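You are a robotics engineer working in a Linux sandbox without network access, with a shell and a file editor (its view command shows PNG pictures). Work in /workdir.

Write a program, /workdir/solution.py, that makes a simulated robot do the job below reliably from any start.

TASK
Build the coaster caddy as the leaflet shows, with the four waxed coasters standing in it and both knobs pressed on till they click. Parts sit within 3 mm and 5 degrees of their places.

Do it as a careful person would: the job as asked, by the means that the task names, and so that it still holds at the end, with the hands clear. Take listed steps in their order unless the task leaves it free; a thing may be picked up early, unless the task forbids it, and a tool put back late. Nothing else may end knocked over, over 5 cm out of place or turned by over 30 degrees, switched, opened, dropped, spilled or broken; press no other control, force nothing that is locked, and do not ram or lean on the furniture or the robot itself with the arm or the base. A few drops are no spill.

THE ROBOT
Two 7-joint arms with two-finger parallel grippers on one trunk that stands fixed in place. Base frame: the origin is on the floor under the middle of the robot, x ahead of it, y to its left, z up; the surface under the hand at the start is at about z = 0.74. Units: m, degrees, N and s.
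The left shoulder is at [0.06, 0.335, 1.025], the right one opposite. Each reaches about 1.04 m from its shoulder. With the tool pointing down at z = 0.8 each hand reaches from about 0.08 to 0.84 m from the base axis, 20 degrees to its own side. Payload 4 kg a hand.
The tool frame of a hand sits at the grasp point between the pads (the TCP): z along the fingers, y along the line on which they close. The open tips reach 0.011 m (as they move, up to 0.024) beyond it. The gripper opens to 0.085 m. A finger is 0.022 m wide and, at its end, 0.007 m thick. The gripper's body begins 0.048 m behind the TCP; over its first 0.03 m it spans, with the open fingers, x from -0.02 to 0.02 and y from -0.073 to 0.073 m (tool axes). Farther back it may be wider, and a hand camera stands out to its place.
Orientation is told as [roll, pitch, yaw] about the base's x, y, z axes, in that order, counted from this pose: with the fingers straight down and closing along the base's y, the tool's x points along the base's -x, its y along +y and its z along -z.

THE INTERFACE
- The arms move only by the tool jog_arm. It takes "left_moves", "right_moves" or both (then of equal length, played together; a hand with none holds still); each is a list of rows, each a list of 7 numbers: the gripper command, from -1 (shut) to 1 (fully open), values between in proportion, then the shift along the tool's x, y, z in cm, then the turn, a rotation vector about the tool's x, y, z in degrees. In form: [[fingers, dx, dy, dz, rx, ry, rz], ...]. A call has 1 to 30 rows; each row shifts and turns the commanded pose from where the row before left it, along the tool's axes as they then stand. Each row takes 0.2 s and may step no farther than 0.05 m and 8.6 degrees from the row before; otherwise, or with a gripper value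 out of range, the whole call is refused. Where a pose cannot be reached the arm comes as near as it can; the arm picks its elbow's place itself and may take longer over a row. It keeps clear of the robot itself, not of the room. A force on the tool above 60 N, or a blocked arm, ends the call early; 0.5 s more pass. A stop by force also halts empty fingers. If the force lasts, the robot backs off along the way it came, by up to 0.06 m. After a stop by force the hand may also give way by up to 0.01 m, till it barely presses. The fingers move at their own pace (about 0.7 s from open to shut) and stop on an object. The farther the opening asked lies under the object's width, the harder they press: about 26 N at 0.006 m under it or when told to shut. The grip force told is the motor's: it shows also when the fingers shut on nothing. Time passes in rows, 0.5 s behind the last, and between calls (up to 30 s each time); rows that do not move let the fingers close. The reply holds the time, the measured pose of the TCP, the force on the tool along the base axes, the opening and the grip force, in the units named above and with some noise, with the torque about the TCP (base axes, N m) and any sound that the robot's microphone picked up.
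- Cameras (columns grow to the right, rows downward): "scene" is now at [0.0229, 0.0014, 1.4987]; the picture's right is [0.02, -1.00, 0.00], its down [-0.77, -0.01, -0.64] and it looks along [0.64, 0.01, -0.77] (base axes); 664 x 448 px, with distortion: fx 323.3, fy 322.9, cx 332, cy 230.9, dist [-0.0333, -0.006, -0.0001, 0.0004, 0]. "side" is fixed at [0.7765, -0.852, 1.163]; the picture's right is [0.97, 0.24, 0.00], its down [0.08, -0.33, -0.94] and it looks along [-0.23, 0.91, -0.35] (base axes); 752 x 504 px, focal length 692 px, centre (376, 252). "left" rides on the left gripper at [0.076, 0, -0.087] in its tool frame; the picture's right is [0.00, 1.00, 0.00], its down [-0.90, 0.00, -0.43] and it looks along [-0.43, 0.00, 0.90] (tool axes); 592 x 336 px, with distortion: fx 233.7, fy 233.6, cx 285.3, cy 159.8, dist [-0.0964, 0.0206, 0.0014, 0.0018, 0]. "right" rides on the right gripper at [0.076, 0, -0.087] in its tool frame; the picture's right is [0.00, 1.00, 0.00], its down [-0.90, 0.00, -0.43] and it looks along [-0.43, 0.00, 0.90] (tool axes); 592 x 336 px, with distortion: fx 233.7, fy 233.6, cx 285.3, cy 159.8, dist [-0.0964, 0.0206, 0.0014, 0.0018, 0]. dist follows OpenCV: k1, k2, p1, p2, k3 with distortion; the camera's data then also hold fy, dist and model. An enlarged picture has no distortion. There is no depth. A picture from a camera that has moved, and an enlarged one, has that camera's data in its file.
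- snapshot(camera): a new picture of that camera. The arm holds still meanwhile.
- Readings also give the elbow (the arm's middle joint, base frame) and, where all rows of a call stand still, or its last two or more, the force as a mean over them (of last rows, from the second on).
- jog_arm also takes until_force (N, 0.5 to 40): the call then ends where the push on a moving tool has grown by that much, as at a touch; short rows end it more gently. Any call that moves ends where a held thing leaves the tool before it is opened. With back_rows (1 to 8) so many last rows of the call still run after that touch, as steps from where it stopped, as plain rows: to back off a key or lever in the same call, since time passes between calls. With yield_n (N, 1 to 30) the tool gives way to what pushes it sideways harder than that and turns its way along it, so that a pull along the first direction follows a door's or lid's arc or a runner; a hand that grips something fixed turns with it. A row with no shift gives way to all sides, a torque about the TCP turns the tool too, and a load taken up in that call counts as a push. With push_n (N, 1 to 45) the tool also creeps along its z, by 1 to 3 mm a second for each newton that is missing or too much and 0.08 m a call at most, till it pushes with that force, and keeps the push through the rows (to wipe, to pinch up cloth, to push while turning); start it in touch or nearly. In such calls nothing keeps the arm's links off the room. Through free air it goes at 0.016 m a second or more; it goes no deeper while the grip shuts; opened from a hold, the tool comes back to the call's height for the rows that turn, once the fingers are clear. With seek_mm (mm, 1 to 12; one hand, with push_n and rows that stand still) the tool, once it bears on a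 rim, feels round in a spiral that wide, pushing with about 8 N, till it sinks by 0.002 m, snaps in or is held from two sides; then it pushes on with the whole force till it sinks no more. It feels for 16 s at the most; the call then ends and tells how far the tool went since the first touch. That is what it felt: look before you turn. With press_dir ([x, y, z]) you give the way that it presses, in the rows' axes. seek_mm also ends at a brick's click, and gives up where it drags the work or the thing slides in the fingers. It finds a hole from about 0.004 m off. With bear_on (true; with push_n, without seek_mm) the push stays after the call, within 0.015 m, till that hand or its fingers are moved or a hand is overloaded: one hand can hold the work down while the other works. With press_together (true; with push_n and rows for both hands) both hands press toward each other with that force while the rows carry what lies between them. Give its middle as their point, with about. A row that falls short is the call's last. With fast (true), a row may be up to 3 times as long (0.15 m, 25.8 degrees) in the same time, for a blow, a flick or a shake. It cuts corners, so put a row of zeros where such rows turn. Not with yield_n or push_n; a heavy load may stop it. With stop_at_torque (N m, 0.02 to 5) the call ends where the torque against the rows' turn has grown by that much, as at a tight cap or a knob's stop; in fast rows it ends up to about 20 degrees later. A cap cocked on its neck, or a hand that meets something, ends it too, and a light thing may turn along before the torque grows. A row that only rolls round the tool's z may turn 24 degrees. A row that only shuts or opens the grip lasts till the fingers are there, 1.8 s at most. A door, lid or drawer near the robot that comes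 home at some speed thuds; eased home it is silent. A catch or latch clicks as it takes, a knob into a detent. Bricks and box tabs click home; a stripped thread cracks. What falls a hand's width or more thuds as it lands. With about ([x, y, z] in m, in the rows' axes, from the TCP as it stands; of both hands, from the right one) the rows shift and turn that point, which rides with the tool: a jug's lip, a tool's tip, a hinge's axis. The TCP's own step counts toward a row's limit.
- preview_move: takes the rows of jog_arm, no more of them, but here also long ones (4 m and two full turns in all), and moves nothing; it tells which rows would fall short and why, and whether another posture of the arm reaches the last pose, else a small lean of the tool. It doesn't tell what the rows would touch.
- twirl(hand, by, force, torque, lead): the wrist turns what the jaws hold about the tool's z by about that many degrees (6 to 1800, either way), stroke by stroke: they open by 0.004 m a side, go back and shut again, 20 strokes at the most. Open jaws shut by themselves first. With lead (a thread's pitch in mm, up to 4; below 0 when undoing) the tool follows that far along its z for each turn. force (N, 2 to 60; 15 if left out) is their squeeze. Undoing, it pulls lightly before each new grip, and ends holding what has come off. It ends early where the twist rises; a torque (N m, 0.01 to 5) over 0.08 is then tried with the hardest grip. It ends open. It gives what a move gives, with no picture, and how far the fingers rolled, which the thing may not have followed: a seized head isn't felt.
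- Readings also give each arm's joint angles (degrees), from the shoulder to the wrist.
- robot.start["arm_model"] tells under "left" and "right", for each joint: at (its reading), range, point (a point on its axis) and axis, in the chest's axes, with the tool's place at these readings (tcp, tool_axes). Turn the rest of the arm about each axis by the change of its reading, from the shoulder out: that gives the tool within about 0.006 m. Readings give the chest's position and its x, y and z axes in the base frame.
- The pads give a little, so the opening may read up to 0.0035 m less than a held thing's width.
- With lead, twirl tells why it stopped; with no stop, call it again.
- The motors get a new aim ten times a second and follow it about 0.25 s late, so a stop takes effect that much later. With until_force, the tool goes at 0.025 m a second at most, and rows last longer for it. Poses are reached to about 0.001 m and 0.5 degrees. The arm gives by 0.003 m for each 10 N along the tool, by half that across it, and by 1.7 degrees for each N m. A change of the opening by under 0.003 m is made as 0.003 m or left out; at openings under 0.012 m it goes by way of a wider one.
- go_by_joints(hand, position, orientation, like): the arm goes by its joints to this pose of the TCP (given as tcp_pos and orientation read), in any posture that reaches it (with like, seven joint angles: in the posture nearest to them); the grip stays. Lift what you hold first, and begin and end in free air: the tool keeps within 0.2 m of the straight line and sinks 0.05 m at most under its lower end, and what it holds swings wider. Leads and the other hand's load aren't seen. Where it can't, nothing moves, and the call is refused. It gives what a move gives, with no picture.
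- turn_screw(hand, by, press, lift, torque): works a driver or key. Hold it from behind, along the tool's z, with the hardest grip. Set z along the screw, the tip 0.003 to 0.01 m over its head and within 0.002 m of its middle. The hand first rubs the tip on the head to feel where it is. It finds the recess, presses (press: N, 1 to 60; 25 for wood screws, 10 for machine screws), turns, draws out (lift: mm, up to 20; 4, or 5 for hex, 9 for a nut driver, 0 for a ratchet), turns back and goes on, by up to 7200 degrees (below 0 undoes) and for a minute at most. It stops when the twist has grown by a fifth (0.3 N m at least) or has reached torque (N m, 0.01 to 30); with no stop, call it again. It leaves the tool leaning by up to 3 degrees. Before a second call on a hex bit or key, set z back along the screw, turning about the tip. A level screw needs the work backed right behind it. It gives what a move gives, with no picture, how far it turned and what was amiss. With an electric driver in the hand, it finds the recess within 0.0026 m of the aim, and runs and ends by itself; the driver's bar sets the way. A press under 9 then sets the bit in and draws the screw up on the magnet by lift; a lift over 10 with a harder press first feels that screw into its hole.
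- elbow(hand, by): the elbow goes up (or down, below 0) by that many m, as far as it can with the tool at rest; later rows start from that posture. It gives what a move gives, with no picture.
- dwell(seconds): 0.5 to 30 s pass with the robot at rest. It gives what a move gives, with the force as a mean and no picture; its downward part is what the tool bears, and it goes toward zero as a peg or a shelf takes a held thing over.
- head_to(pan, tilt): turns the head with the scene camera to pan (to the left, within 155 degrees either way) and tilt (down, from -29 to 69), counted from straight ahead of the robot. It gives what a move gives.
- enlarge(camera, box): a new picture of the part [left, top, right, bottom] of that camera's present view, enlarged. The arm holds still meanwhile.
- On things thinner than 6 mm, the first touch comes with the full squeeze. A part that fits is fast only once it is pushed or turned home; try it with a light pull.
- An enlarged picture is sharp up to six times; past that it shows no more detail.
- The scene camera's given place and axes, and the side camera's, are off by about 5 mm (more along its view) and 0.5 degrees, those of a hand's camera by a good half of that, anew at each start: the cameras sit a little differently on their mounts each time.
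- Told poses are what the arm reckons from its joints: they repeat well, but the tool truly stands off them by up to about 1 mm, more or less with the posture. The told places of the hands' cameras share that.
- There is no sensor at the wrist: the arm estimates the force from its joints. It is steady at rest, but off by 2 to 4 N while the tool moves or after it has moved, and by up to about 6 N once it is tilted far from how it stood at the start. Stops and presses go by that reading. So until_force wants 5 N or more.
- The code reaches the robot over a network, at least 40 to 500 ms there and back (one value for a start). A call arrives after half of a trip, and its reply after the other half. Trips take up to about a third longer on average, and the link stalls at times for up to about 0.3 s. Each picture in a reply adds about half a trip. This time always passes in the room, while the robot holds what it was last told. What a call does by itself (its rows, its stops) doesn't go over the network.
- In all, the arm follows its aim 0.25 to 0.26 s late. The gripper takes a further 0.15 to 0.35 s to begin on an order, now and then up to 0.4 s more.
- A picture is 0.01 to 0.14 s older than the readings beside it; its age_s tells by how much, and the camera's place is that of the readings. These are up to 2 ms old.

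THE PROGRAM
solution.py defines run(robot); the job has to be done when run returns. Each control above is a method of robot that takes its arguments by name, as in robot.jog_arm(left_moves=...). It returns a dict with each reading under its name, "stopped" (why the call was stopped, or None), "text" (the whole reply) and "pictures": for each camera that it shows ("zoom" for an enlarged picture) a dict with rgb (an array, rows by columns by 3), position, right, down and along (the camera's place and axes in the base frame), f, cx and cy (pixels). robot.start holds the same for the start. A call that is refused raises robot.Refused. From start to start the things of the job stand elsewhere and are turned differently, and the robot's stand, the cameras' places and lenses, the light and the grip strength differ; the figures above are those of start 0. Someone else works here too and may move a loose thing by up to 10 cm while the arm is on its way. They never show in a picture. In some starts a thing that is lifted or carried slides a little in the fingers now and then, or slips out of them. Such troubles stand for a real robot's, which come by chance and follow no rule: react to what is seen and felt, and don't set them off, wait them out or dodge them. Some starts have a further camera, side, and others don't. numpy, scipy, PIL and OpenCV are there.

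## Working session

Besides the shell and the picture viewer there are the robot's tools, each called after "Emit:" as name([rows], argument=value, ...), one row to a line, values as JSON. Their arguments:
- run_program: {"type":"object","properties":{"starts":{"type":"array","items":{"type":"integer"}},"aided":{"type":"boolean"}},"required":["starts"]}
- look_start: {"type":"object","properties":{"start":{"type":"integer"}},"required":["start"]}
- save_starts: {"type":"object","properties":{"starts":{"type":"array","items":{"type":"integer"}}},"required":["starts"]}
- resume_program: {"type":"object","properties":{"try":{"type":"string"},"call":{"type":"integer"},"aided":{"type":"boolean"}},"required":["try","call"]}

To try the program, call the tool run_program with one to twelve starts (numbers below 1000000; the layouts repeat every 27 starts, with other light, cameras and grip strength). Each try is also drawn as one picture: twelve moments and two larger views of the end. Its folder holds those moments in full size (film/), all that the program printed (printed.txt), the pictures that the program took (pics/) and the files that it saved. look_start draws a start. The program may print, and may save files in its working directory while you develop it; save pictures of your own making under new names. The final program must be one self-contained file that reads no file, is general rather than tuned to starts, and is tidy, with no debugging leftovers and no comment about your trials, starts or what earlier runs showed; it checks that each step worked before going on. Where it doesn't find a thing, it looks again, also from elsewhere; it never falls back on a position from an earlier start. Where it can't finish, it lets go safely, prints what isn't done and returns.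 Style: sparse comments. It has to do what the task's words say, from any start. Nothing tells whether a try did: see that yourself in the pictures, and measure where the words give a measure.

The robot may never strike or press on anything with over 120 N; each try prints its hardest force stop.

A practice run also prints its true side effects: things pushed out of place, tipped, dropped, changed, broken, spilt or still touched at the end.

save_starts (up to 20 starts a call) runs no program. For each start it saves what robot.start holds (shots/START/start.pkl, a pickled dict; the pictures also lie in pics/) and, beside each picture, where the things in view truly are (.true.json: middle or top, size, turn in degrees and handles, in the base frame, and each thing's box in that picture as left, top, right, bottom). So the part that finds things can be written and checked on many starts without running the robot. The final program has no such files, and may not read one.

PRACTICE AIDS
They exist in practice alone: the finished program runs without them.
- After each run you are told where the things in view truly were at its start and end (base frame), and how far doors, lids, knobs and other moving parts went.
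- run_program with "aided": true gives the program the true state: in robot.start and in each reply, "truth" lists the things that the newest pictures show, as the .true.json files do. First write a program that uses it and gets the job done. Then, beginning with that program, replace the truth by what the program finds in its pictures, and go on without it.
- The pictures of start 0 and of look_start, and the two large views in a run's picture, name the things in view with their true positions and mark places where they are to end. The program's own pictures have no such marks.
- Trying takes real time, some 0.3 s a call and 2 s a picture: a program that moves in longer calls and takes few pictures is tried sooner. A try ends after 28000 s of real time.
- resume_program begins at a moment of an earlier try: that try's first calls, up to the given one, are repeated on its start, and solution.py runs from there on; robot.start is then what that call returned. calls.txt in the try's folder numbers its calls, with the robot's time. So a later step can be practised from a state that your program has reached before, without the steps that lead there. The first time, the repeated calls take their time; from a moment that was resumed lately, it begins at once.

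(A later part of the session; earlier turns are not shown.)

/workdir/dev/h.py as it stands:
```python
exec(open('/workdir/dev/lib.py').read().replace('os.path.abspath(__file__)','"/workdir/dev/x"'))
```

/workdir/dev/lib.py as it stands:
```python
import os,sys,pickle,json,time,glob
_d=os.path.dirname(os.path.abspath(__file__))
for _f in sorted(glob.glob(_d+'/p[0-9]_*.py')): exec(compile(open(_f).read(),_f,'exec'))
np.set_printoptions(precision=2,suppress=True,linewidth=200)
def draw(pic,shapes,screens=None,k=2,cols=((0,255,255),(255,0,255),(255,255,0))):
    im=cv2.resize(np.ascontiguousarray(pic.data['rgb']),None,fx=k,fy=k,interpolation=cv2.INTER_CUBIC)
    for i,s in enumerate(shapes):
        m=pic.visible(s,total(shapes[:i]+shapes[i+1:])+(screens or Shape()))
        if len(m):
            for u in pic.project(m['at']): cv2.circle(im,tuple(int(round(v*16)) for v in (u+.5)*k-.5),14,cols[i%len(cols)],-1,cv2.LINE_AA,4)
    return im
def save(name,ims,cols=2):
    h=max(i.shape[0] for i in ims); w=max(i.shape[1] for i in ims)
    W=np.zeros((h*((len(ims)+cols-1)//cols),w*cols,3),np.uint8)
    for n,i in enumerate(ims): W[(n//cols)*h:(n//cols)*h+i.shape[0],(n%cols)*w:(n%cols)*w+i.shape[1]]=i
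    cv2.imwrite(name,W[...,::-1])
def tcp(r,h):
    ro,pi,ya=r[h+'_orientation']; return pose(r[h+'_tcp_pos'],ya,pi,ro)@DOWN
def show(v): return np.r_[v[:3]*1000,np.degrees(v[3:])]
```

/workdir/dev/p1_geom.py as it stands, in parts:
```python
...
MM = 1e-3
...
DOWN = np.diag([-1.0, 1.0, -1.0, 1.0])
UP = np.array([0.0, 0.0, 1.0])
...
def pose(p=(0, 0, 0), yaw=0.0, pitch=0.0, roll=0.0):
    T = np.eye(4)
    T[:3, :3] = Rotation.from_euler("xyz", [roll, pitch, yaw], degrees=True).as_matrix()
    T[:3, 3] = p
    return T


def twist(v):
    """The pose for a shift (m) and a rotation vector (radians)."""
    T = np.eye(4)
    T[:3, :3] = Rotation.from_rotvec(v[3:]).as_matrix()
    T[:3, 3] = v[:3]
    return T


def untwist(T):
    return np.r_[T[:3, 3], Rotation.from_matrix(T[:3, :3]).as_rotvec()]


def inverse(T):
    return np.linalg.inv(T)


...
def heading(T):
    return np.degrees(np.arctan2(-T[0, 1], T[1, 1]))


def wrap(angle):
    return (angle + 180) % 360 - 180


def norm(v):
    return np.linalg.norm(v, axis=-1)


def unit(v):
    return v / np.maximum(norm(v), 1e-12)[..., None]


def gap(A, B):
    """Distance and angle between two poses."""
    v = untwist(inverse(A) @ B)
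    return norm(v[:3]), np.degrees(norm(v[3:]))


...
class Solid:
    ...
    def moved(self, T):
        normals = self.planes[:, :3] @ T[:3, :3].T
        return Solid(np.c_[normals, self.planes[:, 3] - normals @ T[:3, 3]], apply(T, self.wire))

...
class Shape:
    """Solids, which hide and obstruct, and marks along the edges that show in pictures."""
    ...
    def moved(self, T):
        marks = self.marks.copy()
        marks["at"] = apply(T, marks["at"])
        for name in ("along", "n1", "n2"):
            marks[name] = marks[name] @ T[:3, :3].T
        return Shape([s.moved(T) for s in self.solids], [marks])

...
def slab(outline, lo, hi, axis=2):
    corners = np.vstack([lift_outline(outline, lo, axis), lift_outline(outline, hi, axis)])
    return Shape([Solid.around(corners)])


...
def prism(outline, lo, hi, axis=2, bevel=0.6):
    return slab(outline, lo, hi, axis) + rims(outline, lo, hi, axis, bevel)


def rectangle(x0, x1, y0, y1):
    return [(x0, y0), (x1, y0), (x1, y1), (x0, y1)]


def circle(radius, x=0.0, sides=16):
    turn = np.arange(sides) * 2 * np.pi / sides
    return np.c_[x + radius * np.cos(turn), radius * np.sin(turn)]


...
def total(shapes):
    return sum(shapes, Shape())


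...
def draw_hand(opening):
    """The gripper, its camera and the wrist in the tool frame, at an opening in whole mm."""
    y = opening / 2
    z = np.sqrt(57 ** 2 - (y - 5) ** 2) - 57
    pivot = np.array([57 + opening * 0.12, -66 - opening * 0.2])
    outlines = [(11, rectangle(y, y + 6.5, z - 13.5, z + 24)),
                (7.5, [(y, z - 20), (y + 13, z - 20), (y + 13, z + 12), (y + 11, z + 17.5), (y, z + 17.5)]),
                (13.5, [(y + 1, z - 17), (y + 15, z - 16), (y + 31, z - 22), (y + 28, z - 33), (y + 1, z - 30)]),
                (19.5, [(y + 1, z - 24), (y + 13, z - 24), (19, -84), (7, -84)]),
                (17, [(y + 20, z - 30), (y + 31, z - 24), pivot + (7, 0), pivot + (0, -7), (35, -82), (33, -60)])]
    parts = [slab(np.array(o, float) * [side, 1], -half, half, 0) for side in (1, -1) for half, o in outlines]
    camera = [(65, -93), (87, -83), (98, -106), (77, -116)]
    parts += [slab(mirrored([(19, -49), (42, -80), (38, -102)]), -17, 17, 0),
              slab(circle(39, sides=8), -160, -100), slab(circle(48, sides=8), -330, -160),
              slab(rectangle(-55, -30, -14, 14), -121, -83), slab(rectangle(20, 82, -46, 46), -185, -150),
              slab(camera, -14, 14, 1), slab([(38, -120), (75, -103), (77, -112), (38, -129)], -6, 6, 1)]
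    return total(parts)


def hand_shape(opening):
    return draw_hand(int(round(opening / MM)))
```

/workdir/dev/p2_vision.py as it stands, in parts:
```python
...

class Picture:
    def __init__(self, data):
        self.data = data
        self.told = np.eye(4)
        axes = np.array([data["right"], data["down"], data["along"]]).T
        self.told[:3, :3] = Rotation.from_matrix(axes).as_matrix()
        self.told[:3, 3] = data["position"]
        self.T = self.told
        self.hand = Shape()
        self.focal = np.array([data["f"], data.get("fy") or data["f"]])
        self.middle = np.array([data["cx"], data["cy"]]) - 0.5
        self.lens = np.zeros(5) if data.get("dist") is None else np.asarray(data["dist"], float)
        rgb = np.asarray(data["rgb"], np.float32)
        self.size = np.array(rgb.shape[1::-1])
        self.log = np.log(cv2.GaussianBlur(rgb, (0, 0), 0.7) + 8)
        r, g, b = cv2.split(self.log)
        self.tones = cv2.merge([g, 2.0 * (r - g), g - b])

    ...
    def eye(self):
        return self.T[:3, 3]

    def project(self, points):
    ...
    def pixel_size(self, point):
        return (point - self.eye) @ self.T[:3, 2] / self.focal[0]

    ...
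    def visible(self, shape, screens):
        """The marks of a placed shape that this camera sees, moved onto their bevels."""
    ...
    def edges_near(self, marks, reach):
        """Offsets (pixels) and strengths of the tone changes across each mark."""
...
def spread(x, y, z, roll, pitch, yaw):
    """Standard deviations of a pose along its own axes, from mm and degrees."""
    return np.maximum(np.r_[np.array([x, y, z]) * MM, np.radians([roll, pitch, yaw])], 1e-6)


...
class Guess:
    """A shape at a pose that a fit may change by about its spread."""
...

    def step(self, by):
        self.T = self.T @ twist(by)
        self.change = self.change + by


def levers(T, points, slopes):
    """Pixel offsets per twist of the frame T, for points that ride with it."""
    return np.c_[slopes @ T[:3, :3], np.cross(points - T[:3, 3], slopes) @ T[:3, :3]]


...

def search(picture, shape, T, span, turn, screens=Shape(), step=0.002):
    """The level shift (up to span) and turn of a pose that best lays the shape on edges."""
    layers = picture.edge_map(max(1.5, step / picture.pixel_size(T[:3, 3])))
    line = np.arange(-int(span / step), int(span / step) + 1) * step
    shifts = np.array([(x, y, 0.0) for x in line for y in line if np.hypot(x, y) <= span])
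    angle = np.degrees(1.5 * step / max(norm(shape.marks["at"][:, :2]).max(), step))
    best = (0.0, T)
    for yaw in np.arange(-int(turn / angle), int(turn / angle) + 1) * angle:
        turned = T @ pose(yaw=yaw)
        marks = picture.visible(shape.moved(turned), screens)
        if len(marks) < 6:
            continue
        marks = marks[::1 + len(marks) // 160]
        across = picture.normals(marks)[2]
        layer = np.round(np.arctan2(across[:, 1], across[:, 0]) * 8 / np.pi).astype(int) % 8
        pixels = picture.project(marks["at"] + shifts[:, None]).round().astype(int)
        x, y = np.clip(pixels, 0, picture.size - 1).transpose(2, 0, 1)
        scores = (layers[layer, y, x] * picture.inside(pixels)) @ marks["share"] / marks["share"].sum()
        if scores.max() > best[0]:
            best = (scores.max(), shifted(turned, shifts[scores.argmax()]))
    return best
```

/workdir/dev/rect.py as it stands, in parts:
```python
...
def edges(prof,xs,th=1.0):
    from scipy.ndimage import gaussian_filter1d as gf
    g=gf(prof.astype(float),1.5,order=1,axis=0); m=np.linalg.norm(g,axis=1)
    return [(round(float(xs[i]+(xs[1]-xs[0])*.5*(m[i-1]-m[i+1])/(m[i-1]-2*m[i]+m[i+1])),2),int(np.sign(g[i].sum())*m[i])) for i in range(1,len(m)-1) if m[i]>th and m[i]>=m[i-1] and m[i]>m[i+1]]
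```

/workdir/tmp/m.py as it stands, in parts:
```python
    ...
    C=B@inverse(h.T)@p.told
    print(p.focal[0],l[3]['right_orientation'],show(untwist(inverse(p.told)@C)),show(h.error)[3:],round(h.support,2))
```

View /workdir/tmp/a.png

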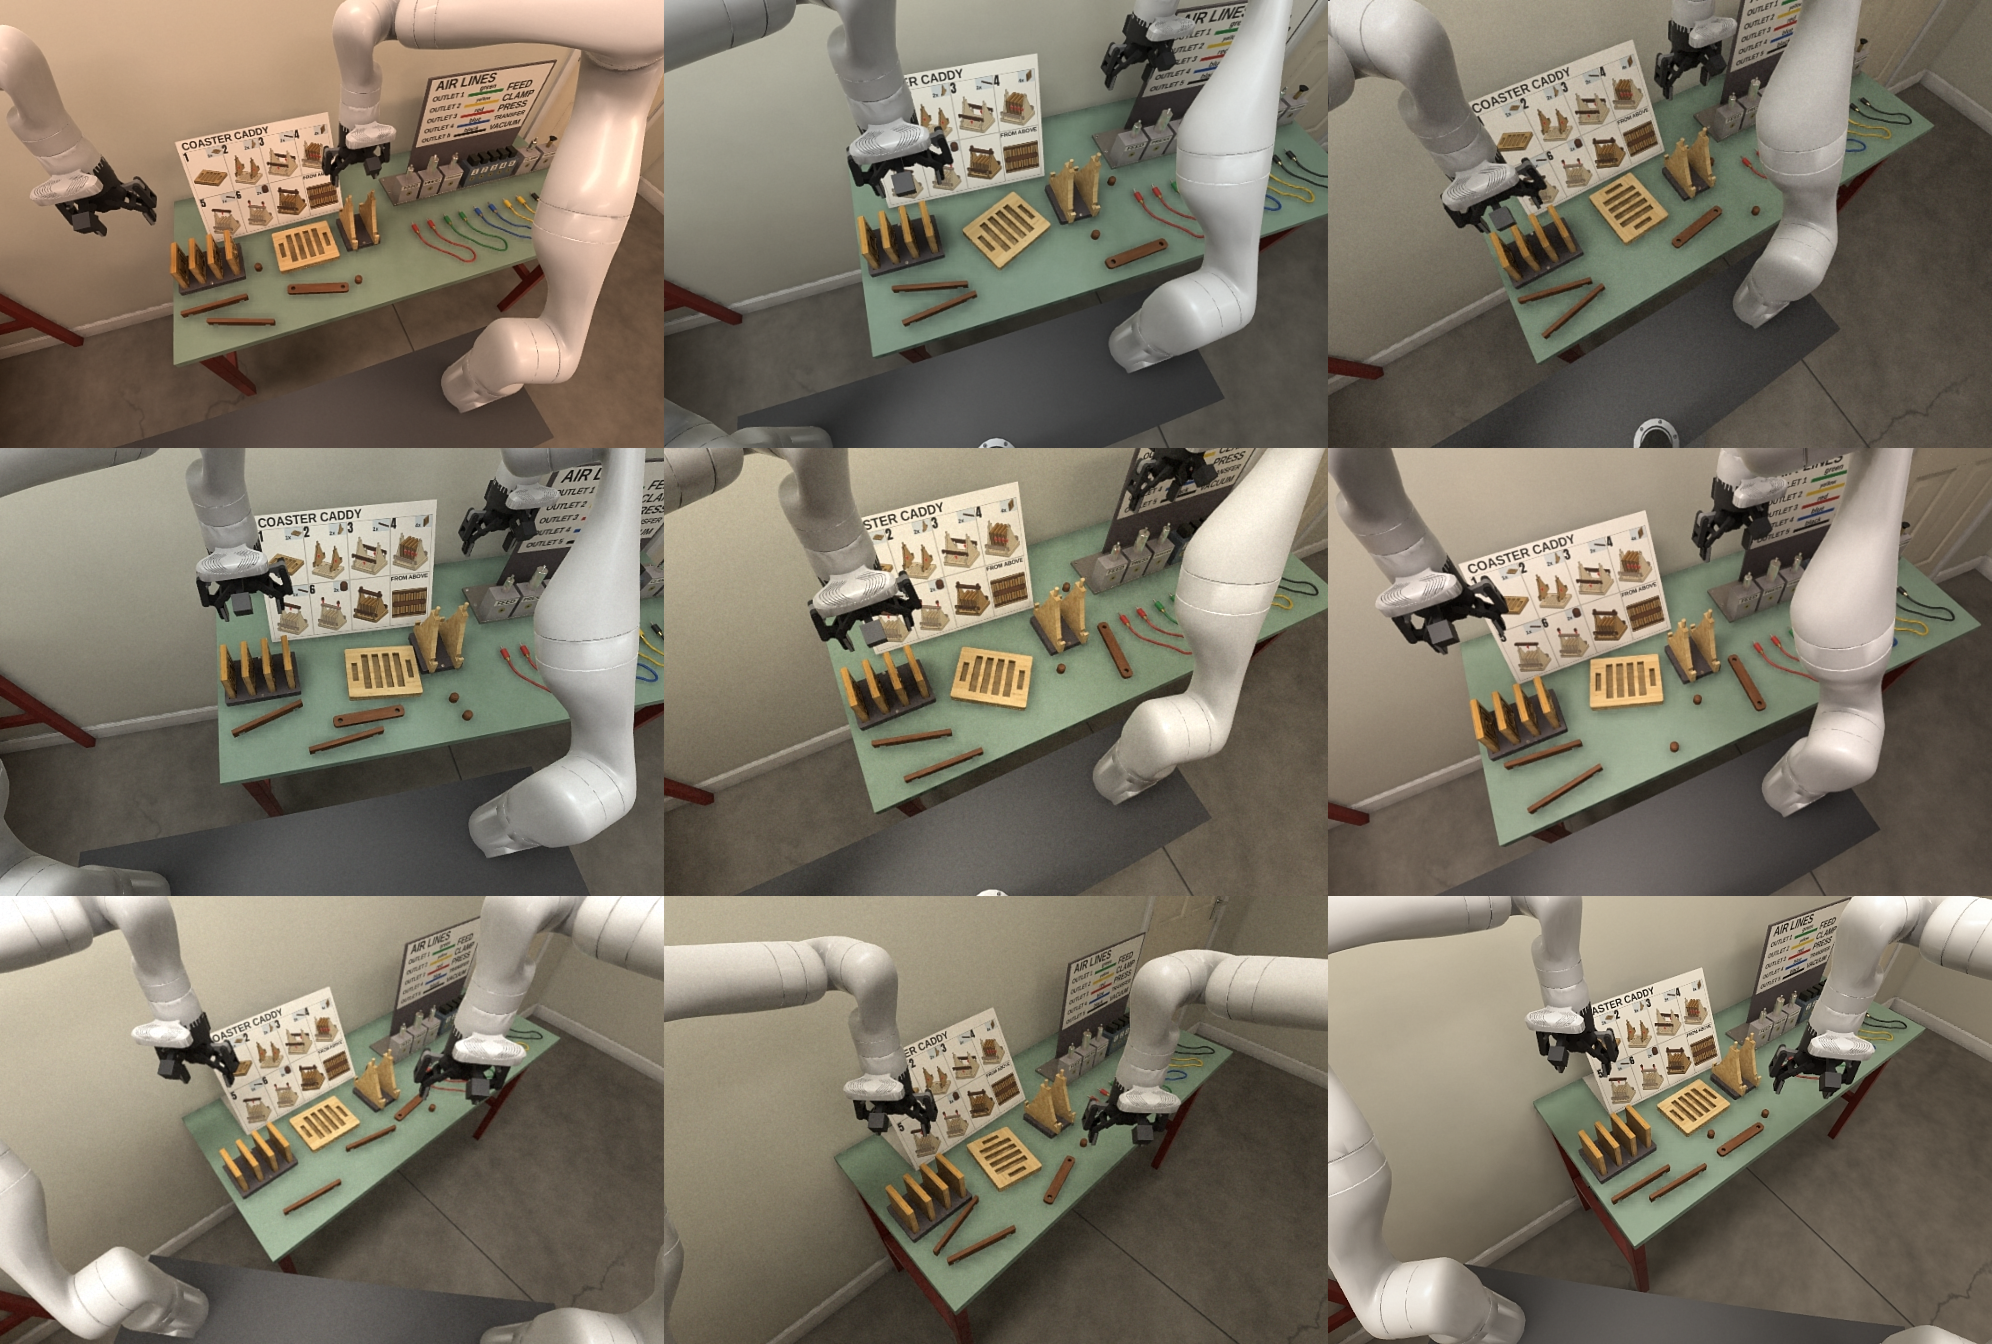

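```bash
cd /workdir; cat >> dev/lib.py <<'E'
def truth_of(s):
    out=[]
    for f in sorted(glob.glob(f'/workdir/shots/{s}/pics/*.true.json')):
        for t in json.load(open(f))['things']:
            if not any(u['name']==t['name'] and u['centre']==t['centre'] for u in out): out.append(t)
    return out
def wire(im,pic,shape,k,col=(255,0,255)):
    for s in shape.solids:
        for u in pic.project(s.wire):
            if abs(u).max()<5000: cv2.circle(im,tuple(int(round(v)) for v in (u+.5)*k-.5),1,col,-1)
    return im
E
cat > tmp/a.py <<'E'
exec(open('dev/h.py').read())
ims=[]
for s in (14,9):
    tr=truth_of(s)
    es=np.array([t['centre'] for t in tr if 'end piece' in t['name']]); o=es.mean(0); o[2]=TABLE
    B=pose(o,-90)
    sh=(slab(rectangle(135,700,55,200),0,5)+slab(rectangle(165,700,75,200),0,120)+slab(rectangle(200,700,180,200),0,430)).moved(B)
    l=[t for t in tr if 'leaflet' in t['name']][0]
    L=pose(l['centre'][:2]+[TABLE],l['yaw'])@pose((0,-0.0965,0))
    sh+=slab([(0,0),(134,265),(193,0)],-210,210,0).moved(L)
    st=pickle.load(open(f'shots/{s}/start.pkl','rb'))
    for c in ('scene','side'):
        p=Picture(st['pictures'][c]); k=1.5
        ims.append(wire(cv2.resize(p.data['rgb'],None,fx=k,fy=k,interpolation=cv2.INTER_CUBIC),p,sh,k))
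save('tmp/a.png',ims,2)
E
python3 tmp/a.py
```

```text
(no output)
```

View /workdir/tmp/a.png

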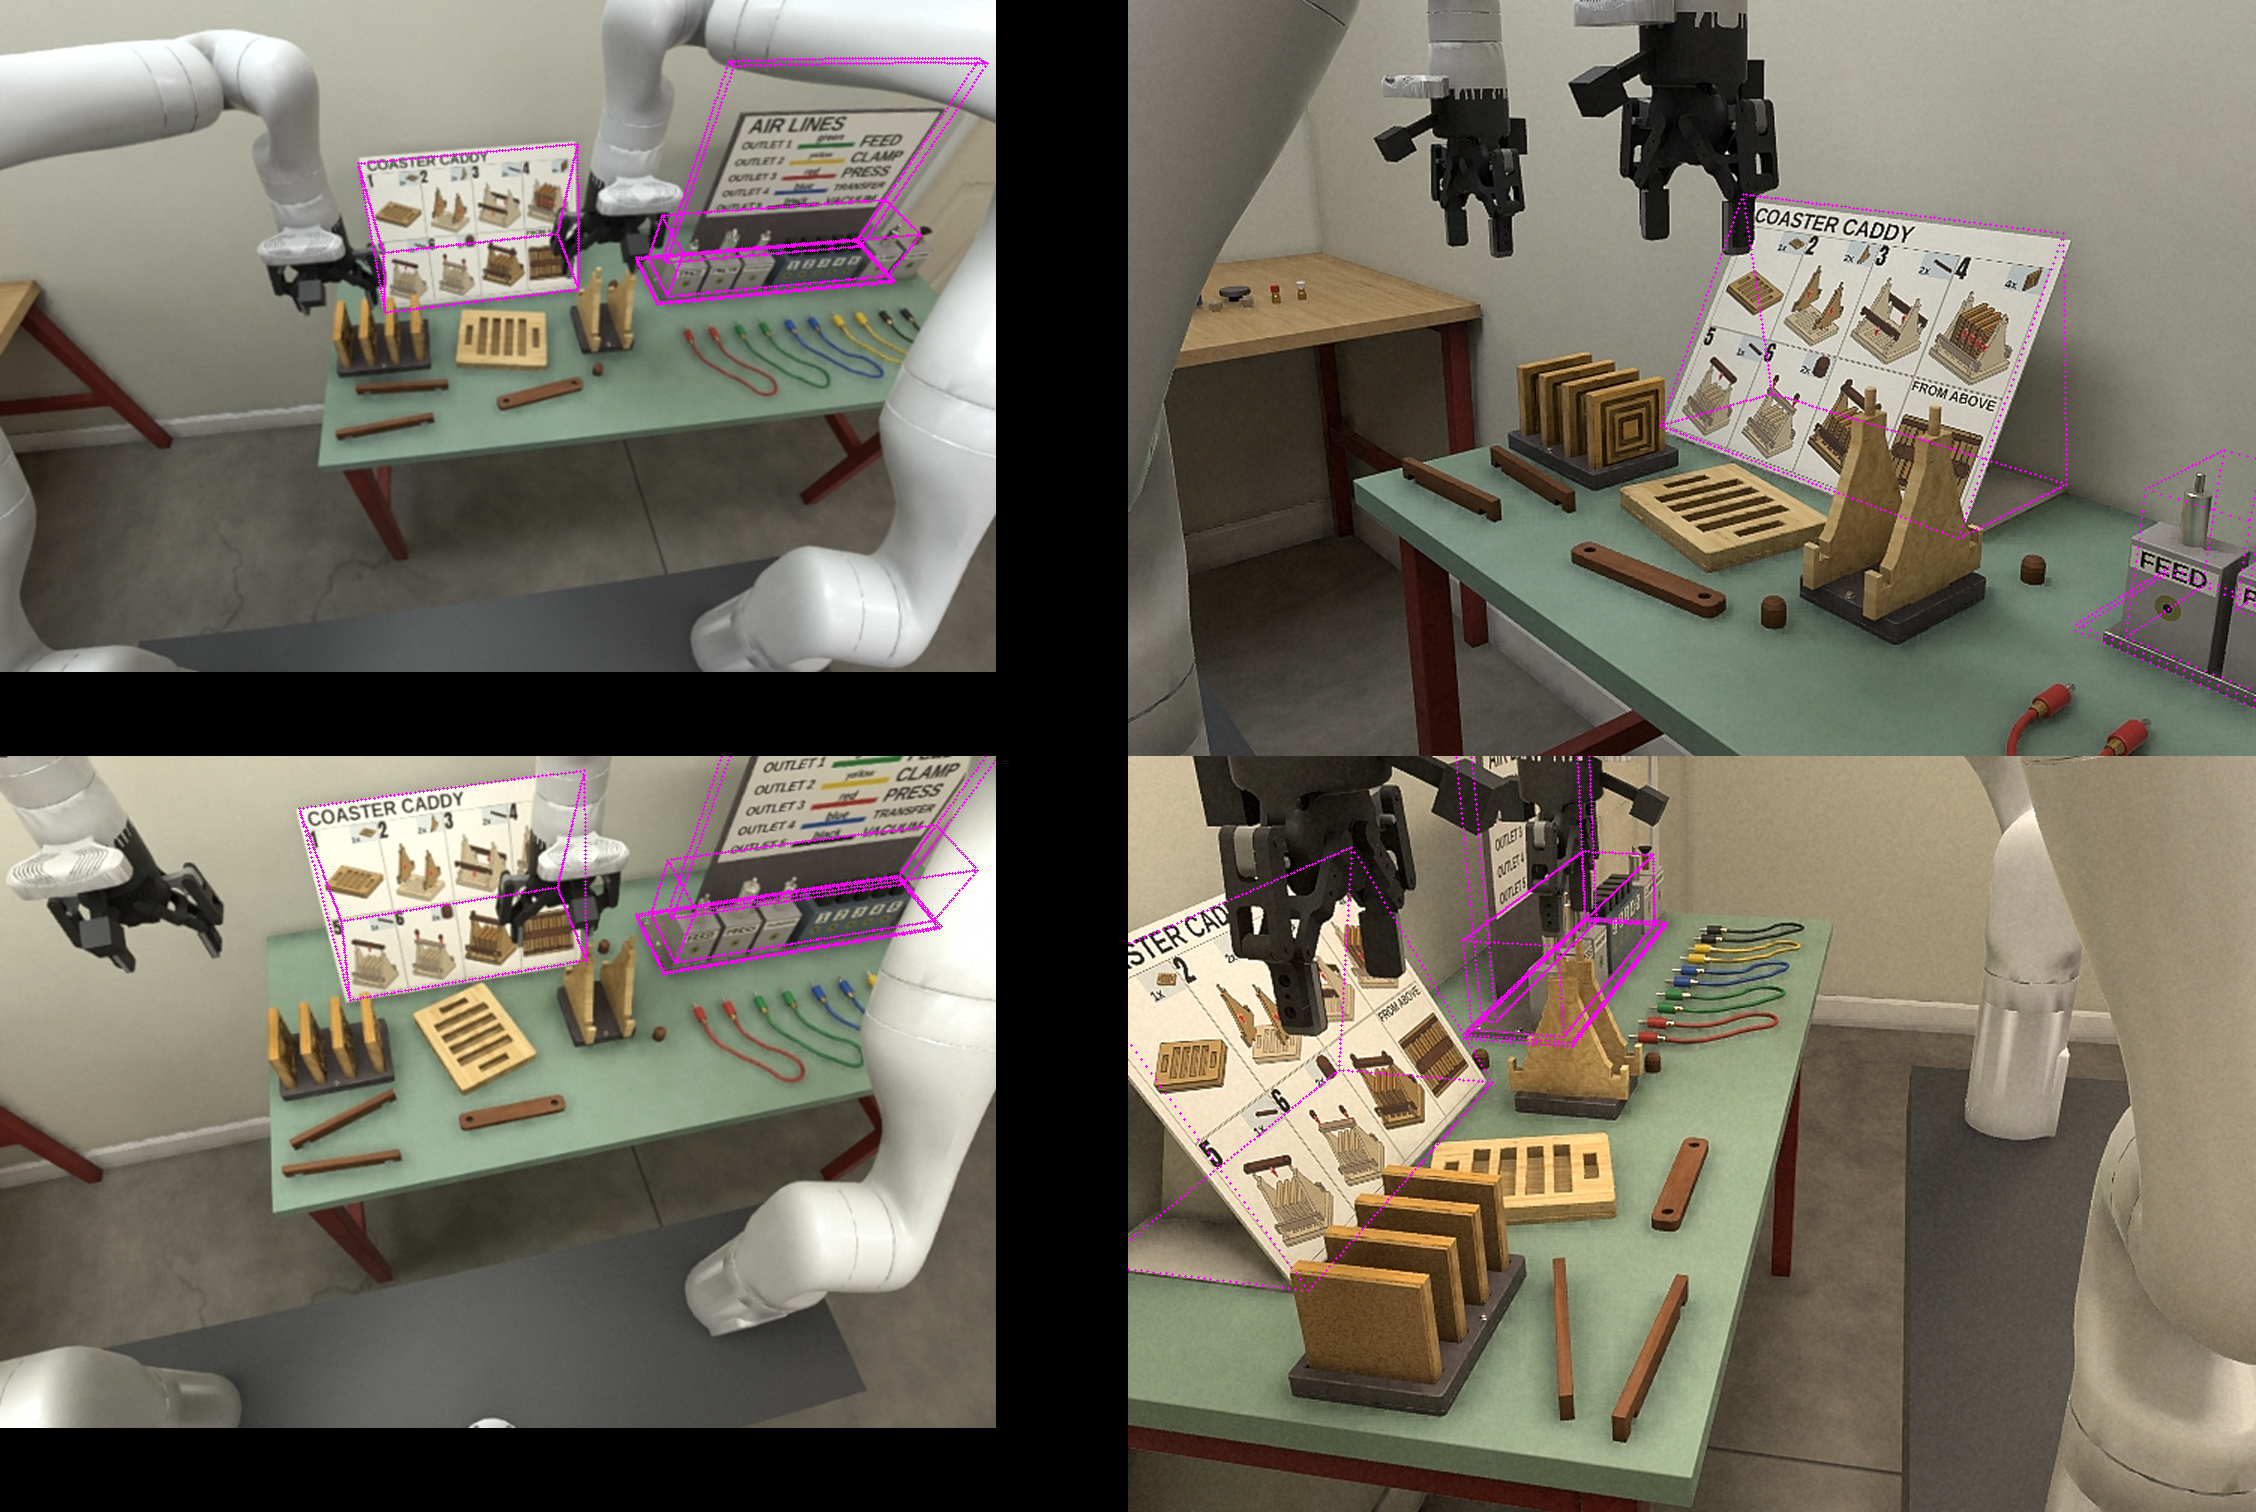

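```bash
cd /workdir
cat > tmp/a.py <<'E'
exec(open('dev/h.py').read())
N=np.eye(4); N[:3,:3]=Rotation.from_matrix(np.array([[0,1,0],[-.903,0,-.43],[-.43,0,.903]]).T).as_matrix(); N[:3,3]=[.076,0,-.087]
r=[]
for s in range(27):
    st=pickle.load(open(f'shots/{s}/start.pkl','rb'))
    for h in ('left','right'):
        p=Picture(st['pictures'][h]); T=tcp(st,h)
        r.append(show(untwist(inverse(T)@p.told@inverse(N))))
r=np.array(r); print(r[:8]); print(r.mean(0),r.std(0))
print(repr(st['pictures']['left']['position'].tolist()),st['pictures']['left']['right'].tolist())
for run in ('005','006','007','009'):
  for tag,c,p,rd in pickle.load(open(f'runs/{run}_start1/log.pkl','rb')):
    if c in('left','right') and p.get('dist') is not None and abs(p['f']-233.7)<1:
        print(run,tag,c,show(untwist(inverse(tcp(rd,c))@Picture(p).told@inverse(N))),rd[c+'_orientation'])
E
python3 tmp/a.py
```

```text
[[ 0.94 -0.14  0.43  0.04  0.03 -0.09]
 [-0.51 -0.39 -0.01 -0.01  0.1  -0.  ]
 [ 0.52 -0.67  0.93 -0.1  -0.05  0.09]
 [-0.58  0.51  0.13 -0.1  -0.05  0.13]
 [ 0.88  0.3   0.51  0.02 -0.04 -0.07]
 [-0.61 -0.77 -0.58 -0.01 -0.04 -0.09]
 [ 0.75 -0.7   0.75  0.04  0.06 -0.02]
 [-0.25  0.49 -0.06 -0.03  0.03 -0.05]]
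[ 0.3  -0.04  0.27  0.01 -0.01 -0.01] [0.67 0.62 0.4  0.06 0.05 0.05]
[0.3691, 0.1099, 1.1372] [0.0006, 1.0, -0.0017]
005 base right [-0.22  0.42 -0.01 -0.2  -0.01  0.06] [-0.2, 0.0, 0.0]
005 base right [-0.47  0.38  0.24 -0.05 -0.02  0.1 ] [0.5, 15.3, 0.2]
005 base right [-0.72 -0.17 -0.01 -0.03 -0.16  0.04] [-0.4, 0.0, 44.8]
005 base right [-0.14 -0.73 -0.2  -0.01 -0.08  0.1 ] [0.0, 0.0, 83.8]
005 base right [-0.35 -0.84 -0.33 -0.02 -0.12  0.07] [-0.4, 0.1, 84.1]
005 base right [-0.09 -0.98 -0.34  0.01 -0.13  0.08] [-0.3, 0.1, 84.1]
005 base right [-0.96  0.41 -0.12 -0.04 -0.07  0.06] [0.0, -0.1, 0.1]
005 base right [-0.04  0.74  0.19 -0.13  0.02  0.01] [0.0, -0.1, -45.0]
005 base right [ 0.51  0.88 -0.   -0.07  0.07  0.07] [0.0, 0.0, -90.1]
006 pre right [-0.69  0.29  0.07 -0.03 -0.02  0.09] [0.0, -0.3, 0.2]
006 held right [-0.7   0.24  0.17 -0.06 -0.03  0.09] [0.0, -0.3, 0.2]
006 held right [-0.48 -0.07  0.05 -0.02 -0.04  0.05] [0.0, 0.0, 32.1]
007 pre left [ 0.39 -0.55  0.39 -0.03 -0.    0.09] [-0.3, -29.9, 0.2]
007 held left [ 0.38 -0.55  0.34 -0.03 -0.07  0.09] [-0.3, -29.8, 0.2]
007 held left [ 0.71 -0.71  0.32  0.06 -0.07  0.16] [0.2, -30.3, 0.1]
007 held left [ 0.61 -0.68  0.16 -0.   -0.01  0.1 ] [-0.3, -30.2, 19.9]
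007 held left [ 0.62 -0.44 -0.06  0.01 -0.1   0.09] [-0.3, -30.1, 19.9]
007 pre left [-0.14 -0.32  0.44 -0.01  0.06  0.08] [0.4, -0.1, -83.3]
007 held left [-0.17 -0.41  0.51 -0.02  0.03  0.07] [0.4, -0.1, -83.3]
007 held left [-0.01  0.12  0.57  0.03  0.01  0.08] [0.0, 0.2, -104.5]
007 pre right [-0.64  0.67 -0.15 -0.07 -0.06  0.03] [0.0, 0.1, 0.0]
007 held right [ 0.06  0.46 -0.23 -0.1  -0.02  0.13] [0.3, 0.0, 0.1]
009 rack right [-0.58  0.33 -0.25 -0.11 -0.    0.07] [0.3, 15.7, 0.0]
```

```bash
cd /workdir; cp dev/p2_vision.py tmp/p2_vision_multi.py; python3 - <<'E'
import re
s=open('dev/p2_vision.py').read()
s=s.replace('''    def __init__(self, data):
        self.data = data
        self.told = np.eye(4)
        axes = np.array([data["right"], data["down"], data["along"]]).T
        self.told[:3, :3] = Rotation.from_matrix(axes).as_matrix()
        self.told[:3, 3] = data["position"]
        self.T = self.told
        self.hand = Shape()
''','''    def __init__(self, data, T=None, hand=Shape()):
        self.data, self.hand = data, hand
        self.T = camera_pose(data["position"], data["right"], data["down"], data["along"]) if T is None else T
''')
s=s.replace('''class Picture:
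''','''def camera_pose(position, right, down, along):
    T = pose(position)
    T[:3, :3] = Rotation.from_matrix(np.transpose([right, down, along])).as_matrix()
    return T


class Picture:
''',1)
s=s.replace('''        self.log = np.log(cv2.GaussianBlur(rgb, (0, 0), 0.7) + 8)
        r, g, b = cv2.split(self.log)
''','''        r, g, b = cv2.split(np.log(cv2.GaussianBlur(rgb, (0, 0), 0.7) + 8))
''')
a=s.index('def levers('); b=s.index('def search(')
s=s[:a]+'''def measure(picture, guess, placed, screens, window):
    """For each visible mark: pixels per twist of the guess, offset to its edge, noise and weight."""
    marks = picture.visible(placed, screens)
    guess.seen, guess.support = len(marks), 0.0
    if not len(marks):
        return np.zeros((0, 6)), np.zeros(0), np.zeros(0), np.zeros(0)
    at, axes = marks["at"], guess.T[:3, :3]
    size = picture.pixel_size(at)
    width = np.maximum(window / size, 1.2)
    across, found, strength = picture.edges_near(marks, min(np.ceil(2 * np.median(width)), 40))
    best = np.arange(len(marks)), (np.sqrt(strength) * np.exp(-0.5 * (found / width[:, None]) ** 2)).argmax(1)
    found, strength = found[best], strength[best]
    here = picture.project(at)
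    slopes = np.stack([((picture.project(at + d) - here) * across).sum(1) / 1e-4 for d in np.eye(3) * 1e-4], 1)
    levers = np.c_[slopes @ axes, np.cross(at - guess.T[:3, 3], slopes) @ axes]
    noise = np.hypot(0.25, 0.00025 / size)
    guess.support = np.mean((strength > 0.02) & (abs(found) < 2.5 * noise))
    clear = strength ** 2 / (strength ** 2 + 0.03 ** 2)
    return levers, found, np.maximum(noise, width / 3), clear * marks["share"] / noise ** 2


def fit(picture, guesses, screens=Shape(), reach=0.004):
    """Moves the guesses till their edges lie on the picture's edges."""
    for window in [reach * 0.55 ** k for k in range(9) if reach * 0.55 ** k > 0.001] + [0.001, 0.0008]:
        placed = [g.placed() for g in guesses]
        for i, guess in enumerate(guesses):
            others = total(placed[:i] + placed[i + 1:]) + screens
            levers, found, noise, weight = measure(picture, guess, placed[i], others, window)
            prior, move = guess.spread ** -2.0, np.zeros(6)
            for soft in (3.0, 2.0, 1.5, 1.5):
                w = weight / (1 + ((found - levers @ move) / (soft * noise)) ** 2) ** 2
                information = levers.T @ (levers * w[:, None]) + np.diag(prior)
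                move = np.linalg.solve(information, levers.T @ (w * found) - prior * guess.change)
            guess.T, guess.change = guess.T @ twist(move), guess.change + move
            guess.error = np.sqrt(np.diag(np.linalg.inv(information)))
    return guesses[0]


'''+s[b:]
s=s.replace('''
    def step(self, by):
        self.T = self.T @ twist(by)
        self.change = self.change + by
''','')
open('dev/p2_vision.py','w').write(s)

s=open('dev/p1_geom.py').read()
s=s.replace('''    z = np.sqrt(57 ** 2 - (y - 5) ** 2) - 57
''','''    z = np.sqrt(57 ** 2 - (y - 6.3) ** 2) - 57
''')
s+='''

def draw_pads():
    """The edges of the fully open pads that the hand's camera sees best."""
    outline = [(-11, -26.5), (11, -26.5), (11, 8.5), (8.5, 11), (-8.5, 11), (-11, 8.5)]
    pads = total(prism(outline, lo, lo + 5.2, 1, 0.0) for lo in (43.8, -49))
    rubber = total(prism(outline, lo, lo + 1.3, 1, 0.0) for lo in (42.5, -43.8))
    x, y, z = rubber.marks["at"].T / MM
    grey, dark = pads.marks["at"][:, 0] > 10.9 * MM, (abs(y) < 42.6) & (z > -14) & (x < 8.5)
    return Shape(pads.solids + rubber.solids, [pads.marks[grey], rubber.marks[dark]])
'''
open('dev/p1_geom.py','w').write(s)
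E
cat > dev/p3_arm.py <<'E'


# ---------------------------------------------------------------- the arms

CAMERA = camera_pose((0.076, 0, -0.087), (0, 1, 0), (-0.903, 0, -0.43), (-0.43, 0, 0.903))
OPEN = 0.085
TIP = 0.024


def tool(p, yaw, lean=0.0):
    """A tool pose; a lean above 0 tips the wrist toward the camera's side."""
    return pose(p, yaw, -lean) @ DOWN


def swing_and_yaw(T):
    axis = np.cross(-UP, T[:3, 2])
    swing = unit(axis) * np.arctan2(norm(axis), -T[2, 2])
    return swing, heading(twist(np.r_[0, 0, 0, -swing]) @ T)


def line(A, B, step, turn=7.0):
    """The poses on the straight way from A to B, without A."""
    distance, angle = gap(A, B)
    count = int(max(1, np.ceil(distance / step), np.ceil(angle / turn)))
    v = untwist(inverse(A) @ B)
    return [A @ twist(v * k / count) for k in range(1, count + 1)]


def rows_along(start, path, command):
    steps = [untwist(inverse(A) @ B) for A, B in zip([start] + path, path)]
    return [[command] + np.r_[v[:3] * 100, np.degrees(v[3:])].tolist() for v in steps]


class Arm:
    def __init__(self, robot, side):
        self.robot, self.side = robot, side
        self.sign = 1 if side == "left" else -1
        self.shoulder = np.array([0.06, 0.335 * self.sign, 1.025])
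        self.rest = tool((0.15, 0.67 * self.sign, 1.1), 120 * self.sign - 45 * self.sign * 0 if False else 75 * self.sign + 45 * self.sign)
        self.command = 1.0
        self.camera = CAMERA
        self.note(robot.start)

    def note(self, reply):
        roll, pitch, yaw = reply[self.side + "_orientation"]
        self.T = pose(reply[self.side + "_tcp_pos"], yaw, pitch, roll) @ DOWN
        self.width = reply[self.side + "_gripper_width"]
        self.force = np.array(reply[self.side + "_force"])
        self.reply = reply

    def azimuth(self, point):
        return np.degrees(np.arctan2(point[1] - self.shoulder[1], point[0] - self.shoulder[0]))

    def wound(self, T):
        """The tool's yaw, counted on from the arm's own direction as the wrist winds."""
        middle = self.azimuth(T[:3, 3] - 0.31 * T[:3, 2]) + 137 * self.sign
        return middle + wrap(swing_and_yaw(T)[1] - middle)

    def strain(self, T):
        """0 well within reach, 1 at its limit."""
        wrist = T[:3, 3] - 0.31 * T[:3, 2]
        distance = norm(wrist - self.shoulder)
        turn = abs(self.wound(T) - self.azimuth(wrist) - 137 * self.sign)
        return max(0.0, (distance - 0.66) / 0.06, (0.34 - distance) / 0.07, (turn - 125) / 25)

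    def sweep(self, A, B, step=0.035):
        """The poses from A to B, round the shoulder and the way that the wrist can turn."""
        (swing_a, _), (swing_b, _) = swing_and_yaw(A), swing_and_yaw(B)
        yaw_a, yaw_b = self.wound(A), self.wound(B)
        ends = np.array([A[:3, 3], B[:3, 3]]) - self.shoulder
        least = min(0.32, *norm(ends[:, :2]))
        poses = []
        for s in np.linspace(0, 1, 25):
            p = ends[0] + s * (ends[1] - ends[0])
            p[:2] = unit(p[:2]) * max(norm(p[:2]), least)
            swing = twist(np.r_[p + self.shoulder, swing_a + s * (swing_b - swing_a)])
            poses.append(swing @ tool((0, 0, 0), yaw_a + s * (yaw_b - yaw_a)))
        effort = np.cumsum([0.0] + [max(d / step, a / 7.0, 1e-6) for d, a in map(gap, poses, poses[1:])])
        at = np.interp(np.linspace(0, effort[-1], int(effort[-1]) + 2)[1:], effort, np.arange(25))
        below = np.minimum(at.astype(int), 23)
        return [poses[i] @ twist(untwist(inverse(poses[i]) @ poses[i + 1]) * (s - i)) for i, s in zip(below, at)]

    def can_follow(self, path):
        path = path[::-(len(path) // 30 + 1)][::-1]
        try:
            reply = self.robot.preview_move(**{self.side + "_moves": rows_along(self.T, path, self.command)})
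        except self.robot.Refused:
            return False
        return "fall short" not in reply["text"]

    def jog(self, rows, **options):
        self.note(self.robot.jog_arm(**{self.side + "_moves": rows}, **options))
        return self.reply["stopped"]

    def follow(self, path, **options):
        """Goes through these poses; returns why it stopped early, or None."""
        for first in range(0, len(path), 27):
            chunk = path[first:first + 27]
            chunk = line(self.T, chunk[0], 0.048, 8.3) + chunk[1:]
            stopped = self.jog(rows_along(self.T, chunk[:30], self.command), **options)
            if stopped or gap(self.T, chunk[-1])[0] > 0.02:
                return stopped or "the pose is out of reach"
        return None

    def settle(self, T, within=0.0004):
        for _ in range(3):
            distance, angle = gap(self.T, T)
            if distance < within and angle < 0.25:
                break
            self.follow(line(self.T, self.T @ twist(0.6 * untwist(inverse(self.T) @ T)), 0.01))

    def grip(self, opening):
        self.command = float(np.clip(2 * opening / OPEN - 1, -1, 1))
        self.jog([[self.command] + [0.0] * 6] * 2)

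    def shape(self):
        return hand_shape(self.width).moved(self.T)

    def look(self):
        self.note(self.robot.dwell(seconds=0.5))
        data = self.robot.snapshot(camera=self.side)["pictures"][self.side]
        return Picture(data, self.T @ self.camera, self.shape())

    def calibrate(self, picture):
        """Finds how the camera sits on the hand, from the open pads."""
        pads = draw_pads().moved(inverse(CAMERA))
        tries = [Guess(pads, picture.T @ pose((0, 0, z)), spread(1.6, 1.6, 6, 0.17, 0.17, 0.17)) for z in (0, -0.006, 0.006)]
        best = max((fit(picture, [guess], reach=0.005) for guess in tries), key=lambda guess: guess.support)
        self.camera = CAMERA @ inverse(best.T) @ picture.T
        return best.support
E
sed -i 's/self.rest = tool.*/self.rest = tool((0.15, 0.67 * self.sign, 1.1), 120 * self.sign)/' dev/p3_arm.py
cat > tmp/a.py <<'E'
exec(open('dev/h.py').read())
class Rb: pass
res=[];ims=[]
for s in range(27):
    r=Rb(); r.start=pickle.load(open(f'shots/{s}/start.pkl','rb'))
    for h in ('left','right'):
        a=Arm(r,h); p=Picture(r.start['pictures'][h],a.T@CAMERA)
        sup=a.calibrate(p); res.append(np.r_[show(untwist(inverse(CAMERA)@a.camera)),sup])
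        if s<2: p.T=a.T@a.camera; ims.append(draw(p,[draw_pads().moved(a.T)],k=4)[600:1344,600:1700])
res=np.array(res); print(res[:6]); print(res.mean(0),res.std(0),res[:,6].min())
save('tmp/a.png',ims,2)
E
time python3 tmp/a.py
```

```text
[[ 0.64  1.04  2.81  0.03  0.   -0.01  1.  ]
 [ 1.35  0.06 -2.06  0.01 -0.02 -0.1   1.  ]
 [ 1.88 -0.33 -5.85  0.06  0.05  0.    1.  ]
 [-1.13  2.03 -0.45 -0.01  0.03  0.09  0.98]
 [ 0.56  1.02 -0.63  0.02  0.   -0.02  1.  ]
 [-1.38 -1.49  2.48  0.06 -0.04  0.02  1.  ]]
[-0.1  -0.34  0.89  0.04 -0.01 -0.01  0.99] [1.43 1.49 3.68 0.03 0.05 0.06 0.02] 0.8392857142857143
real	0m2.532s
user	0m2.419s
sys	0m0.195s
```

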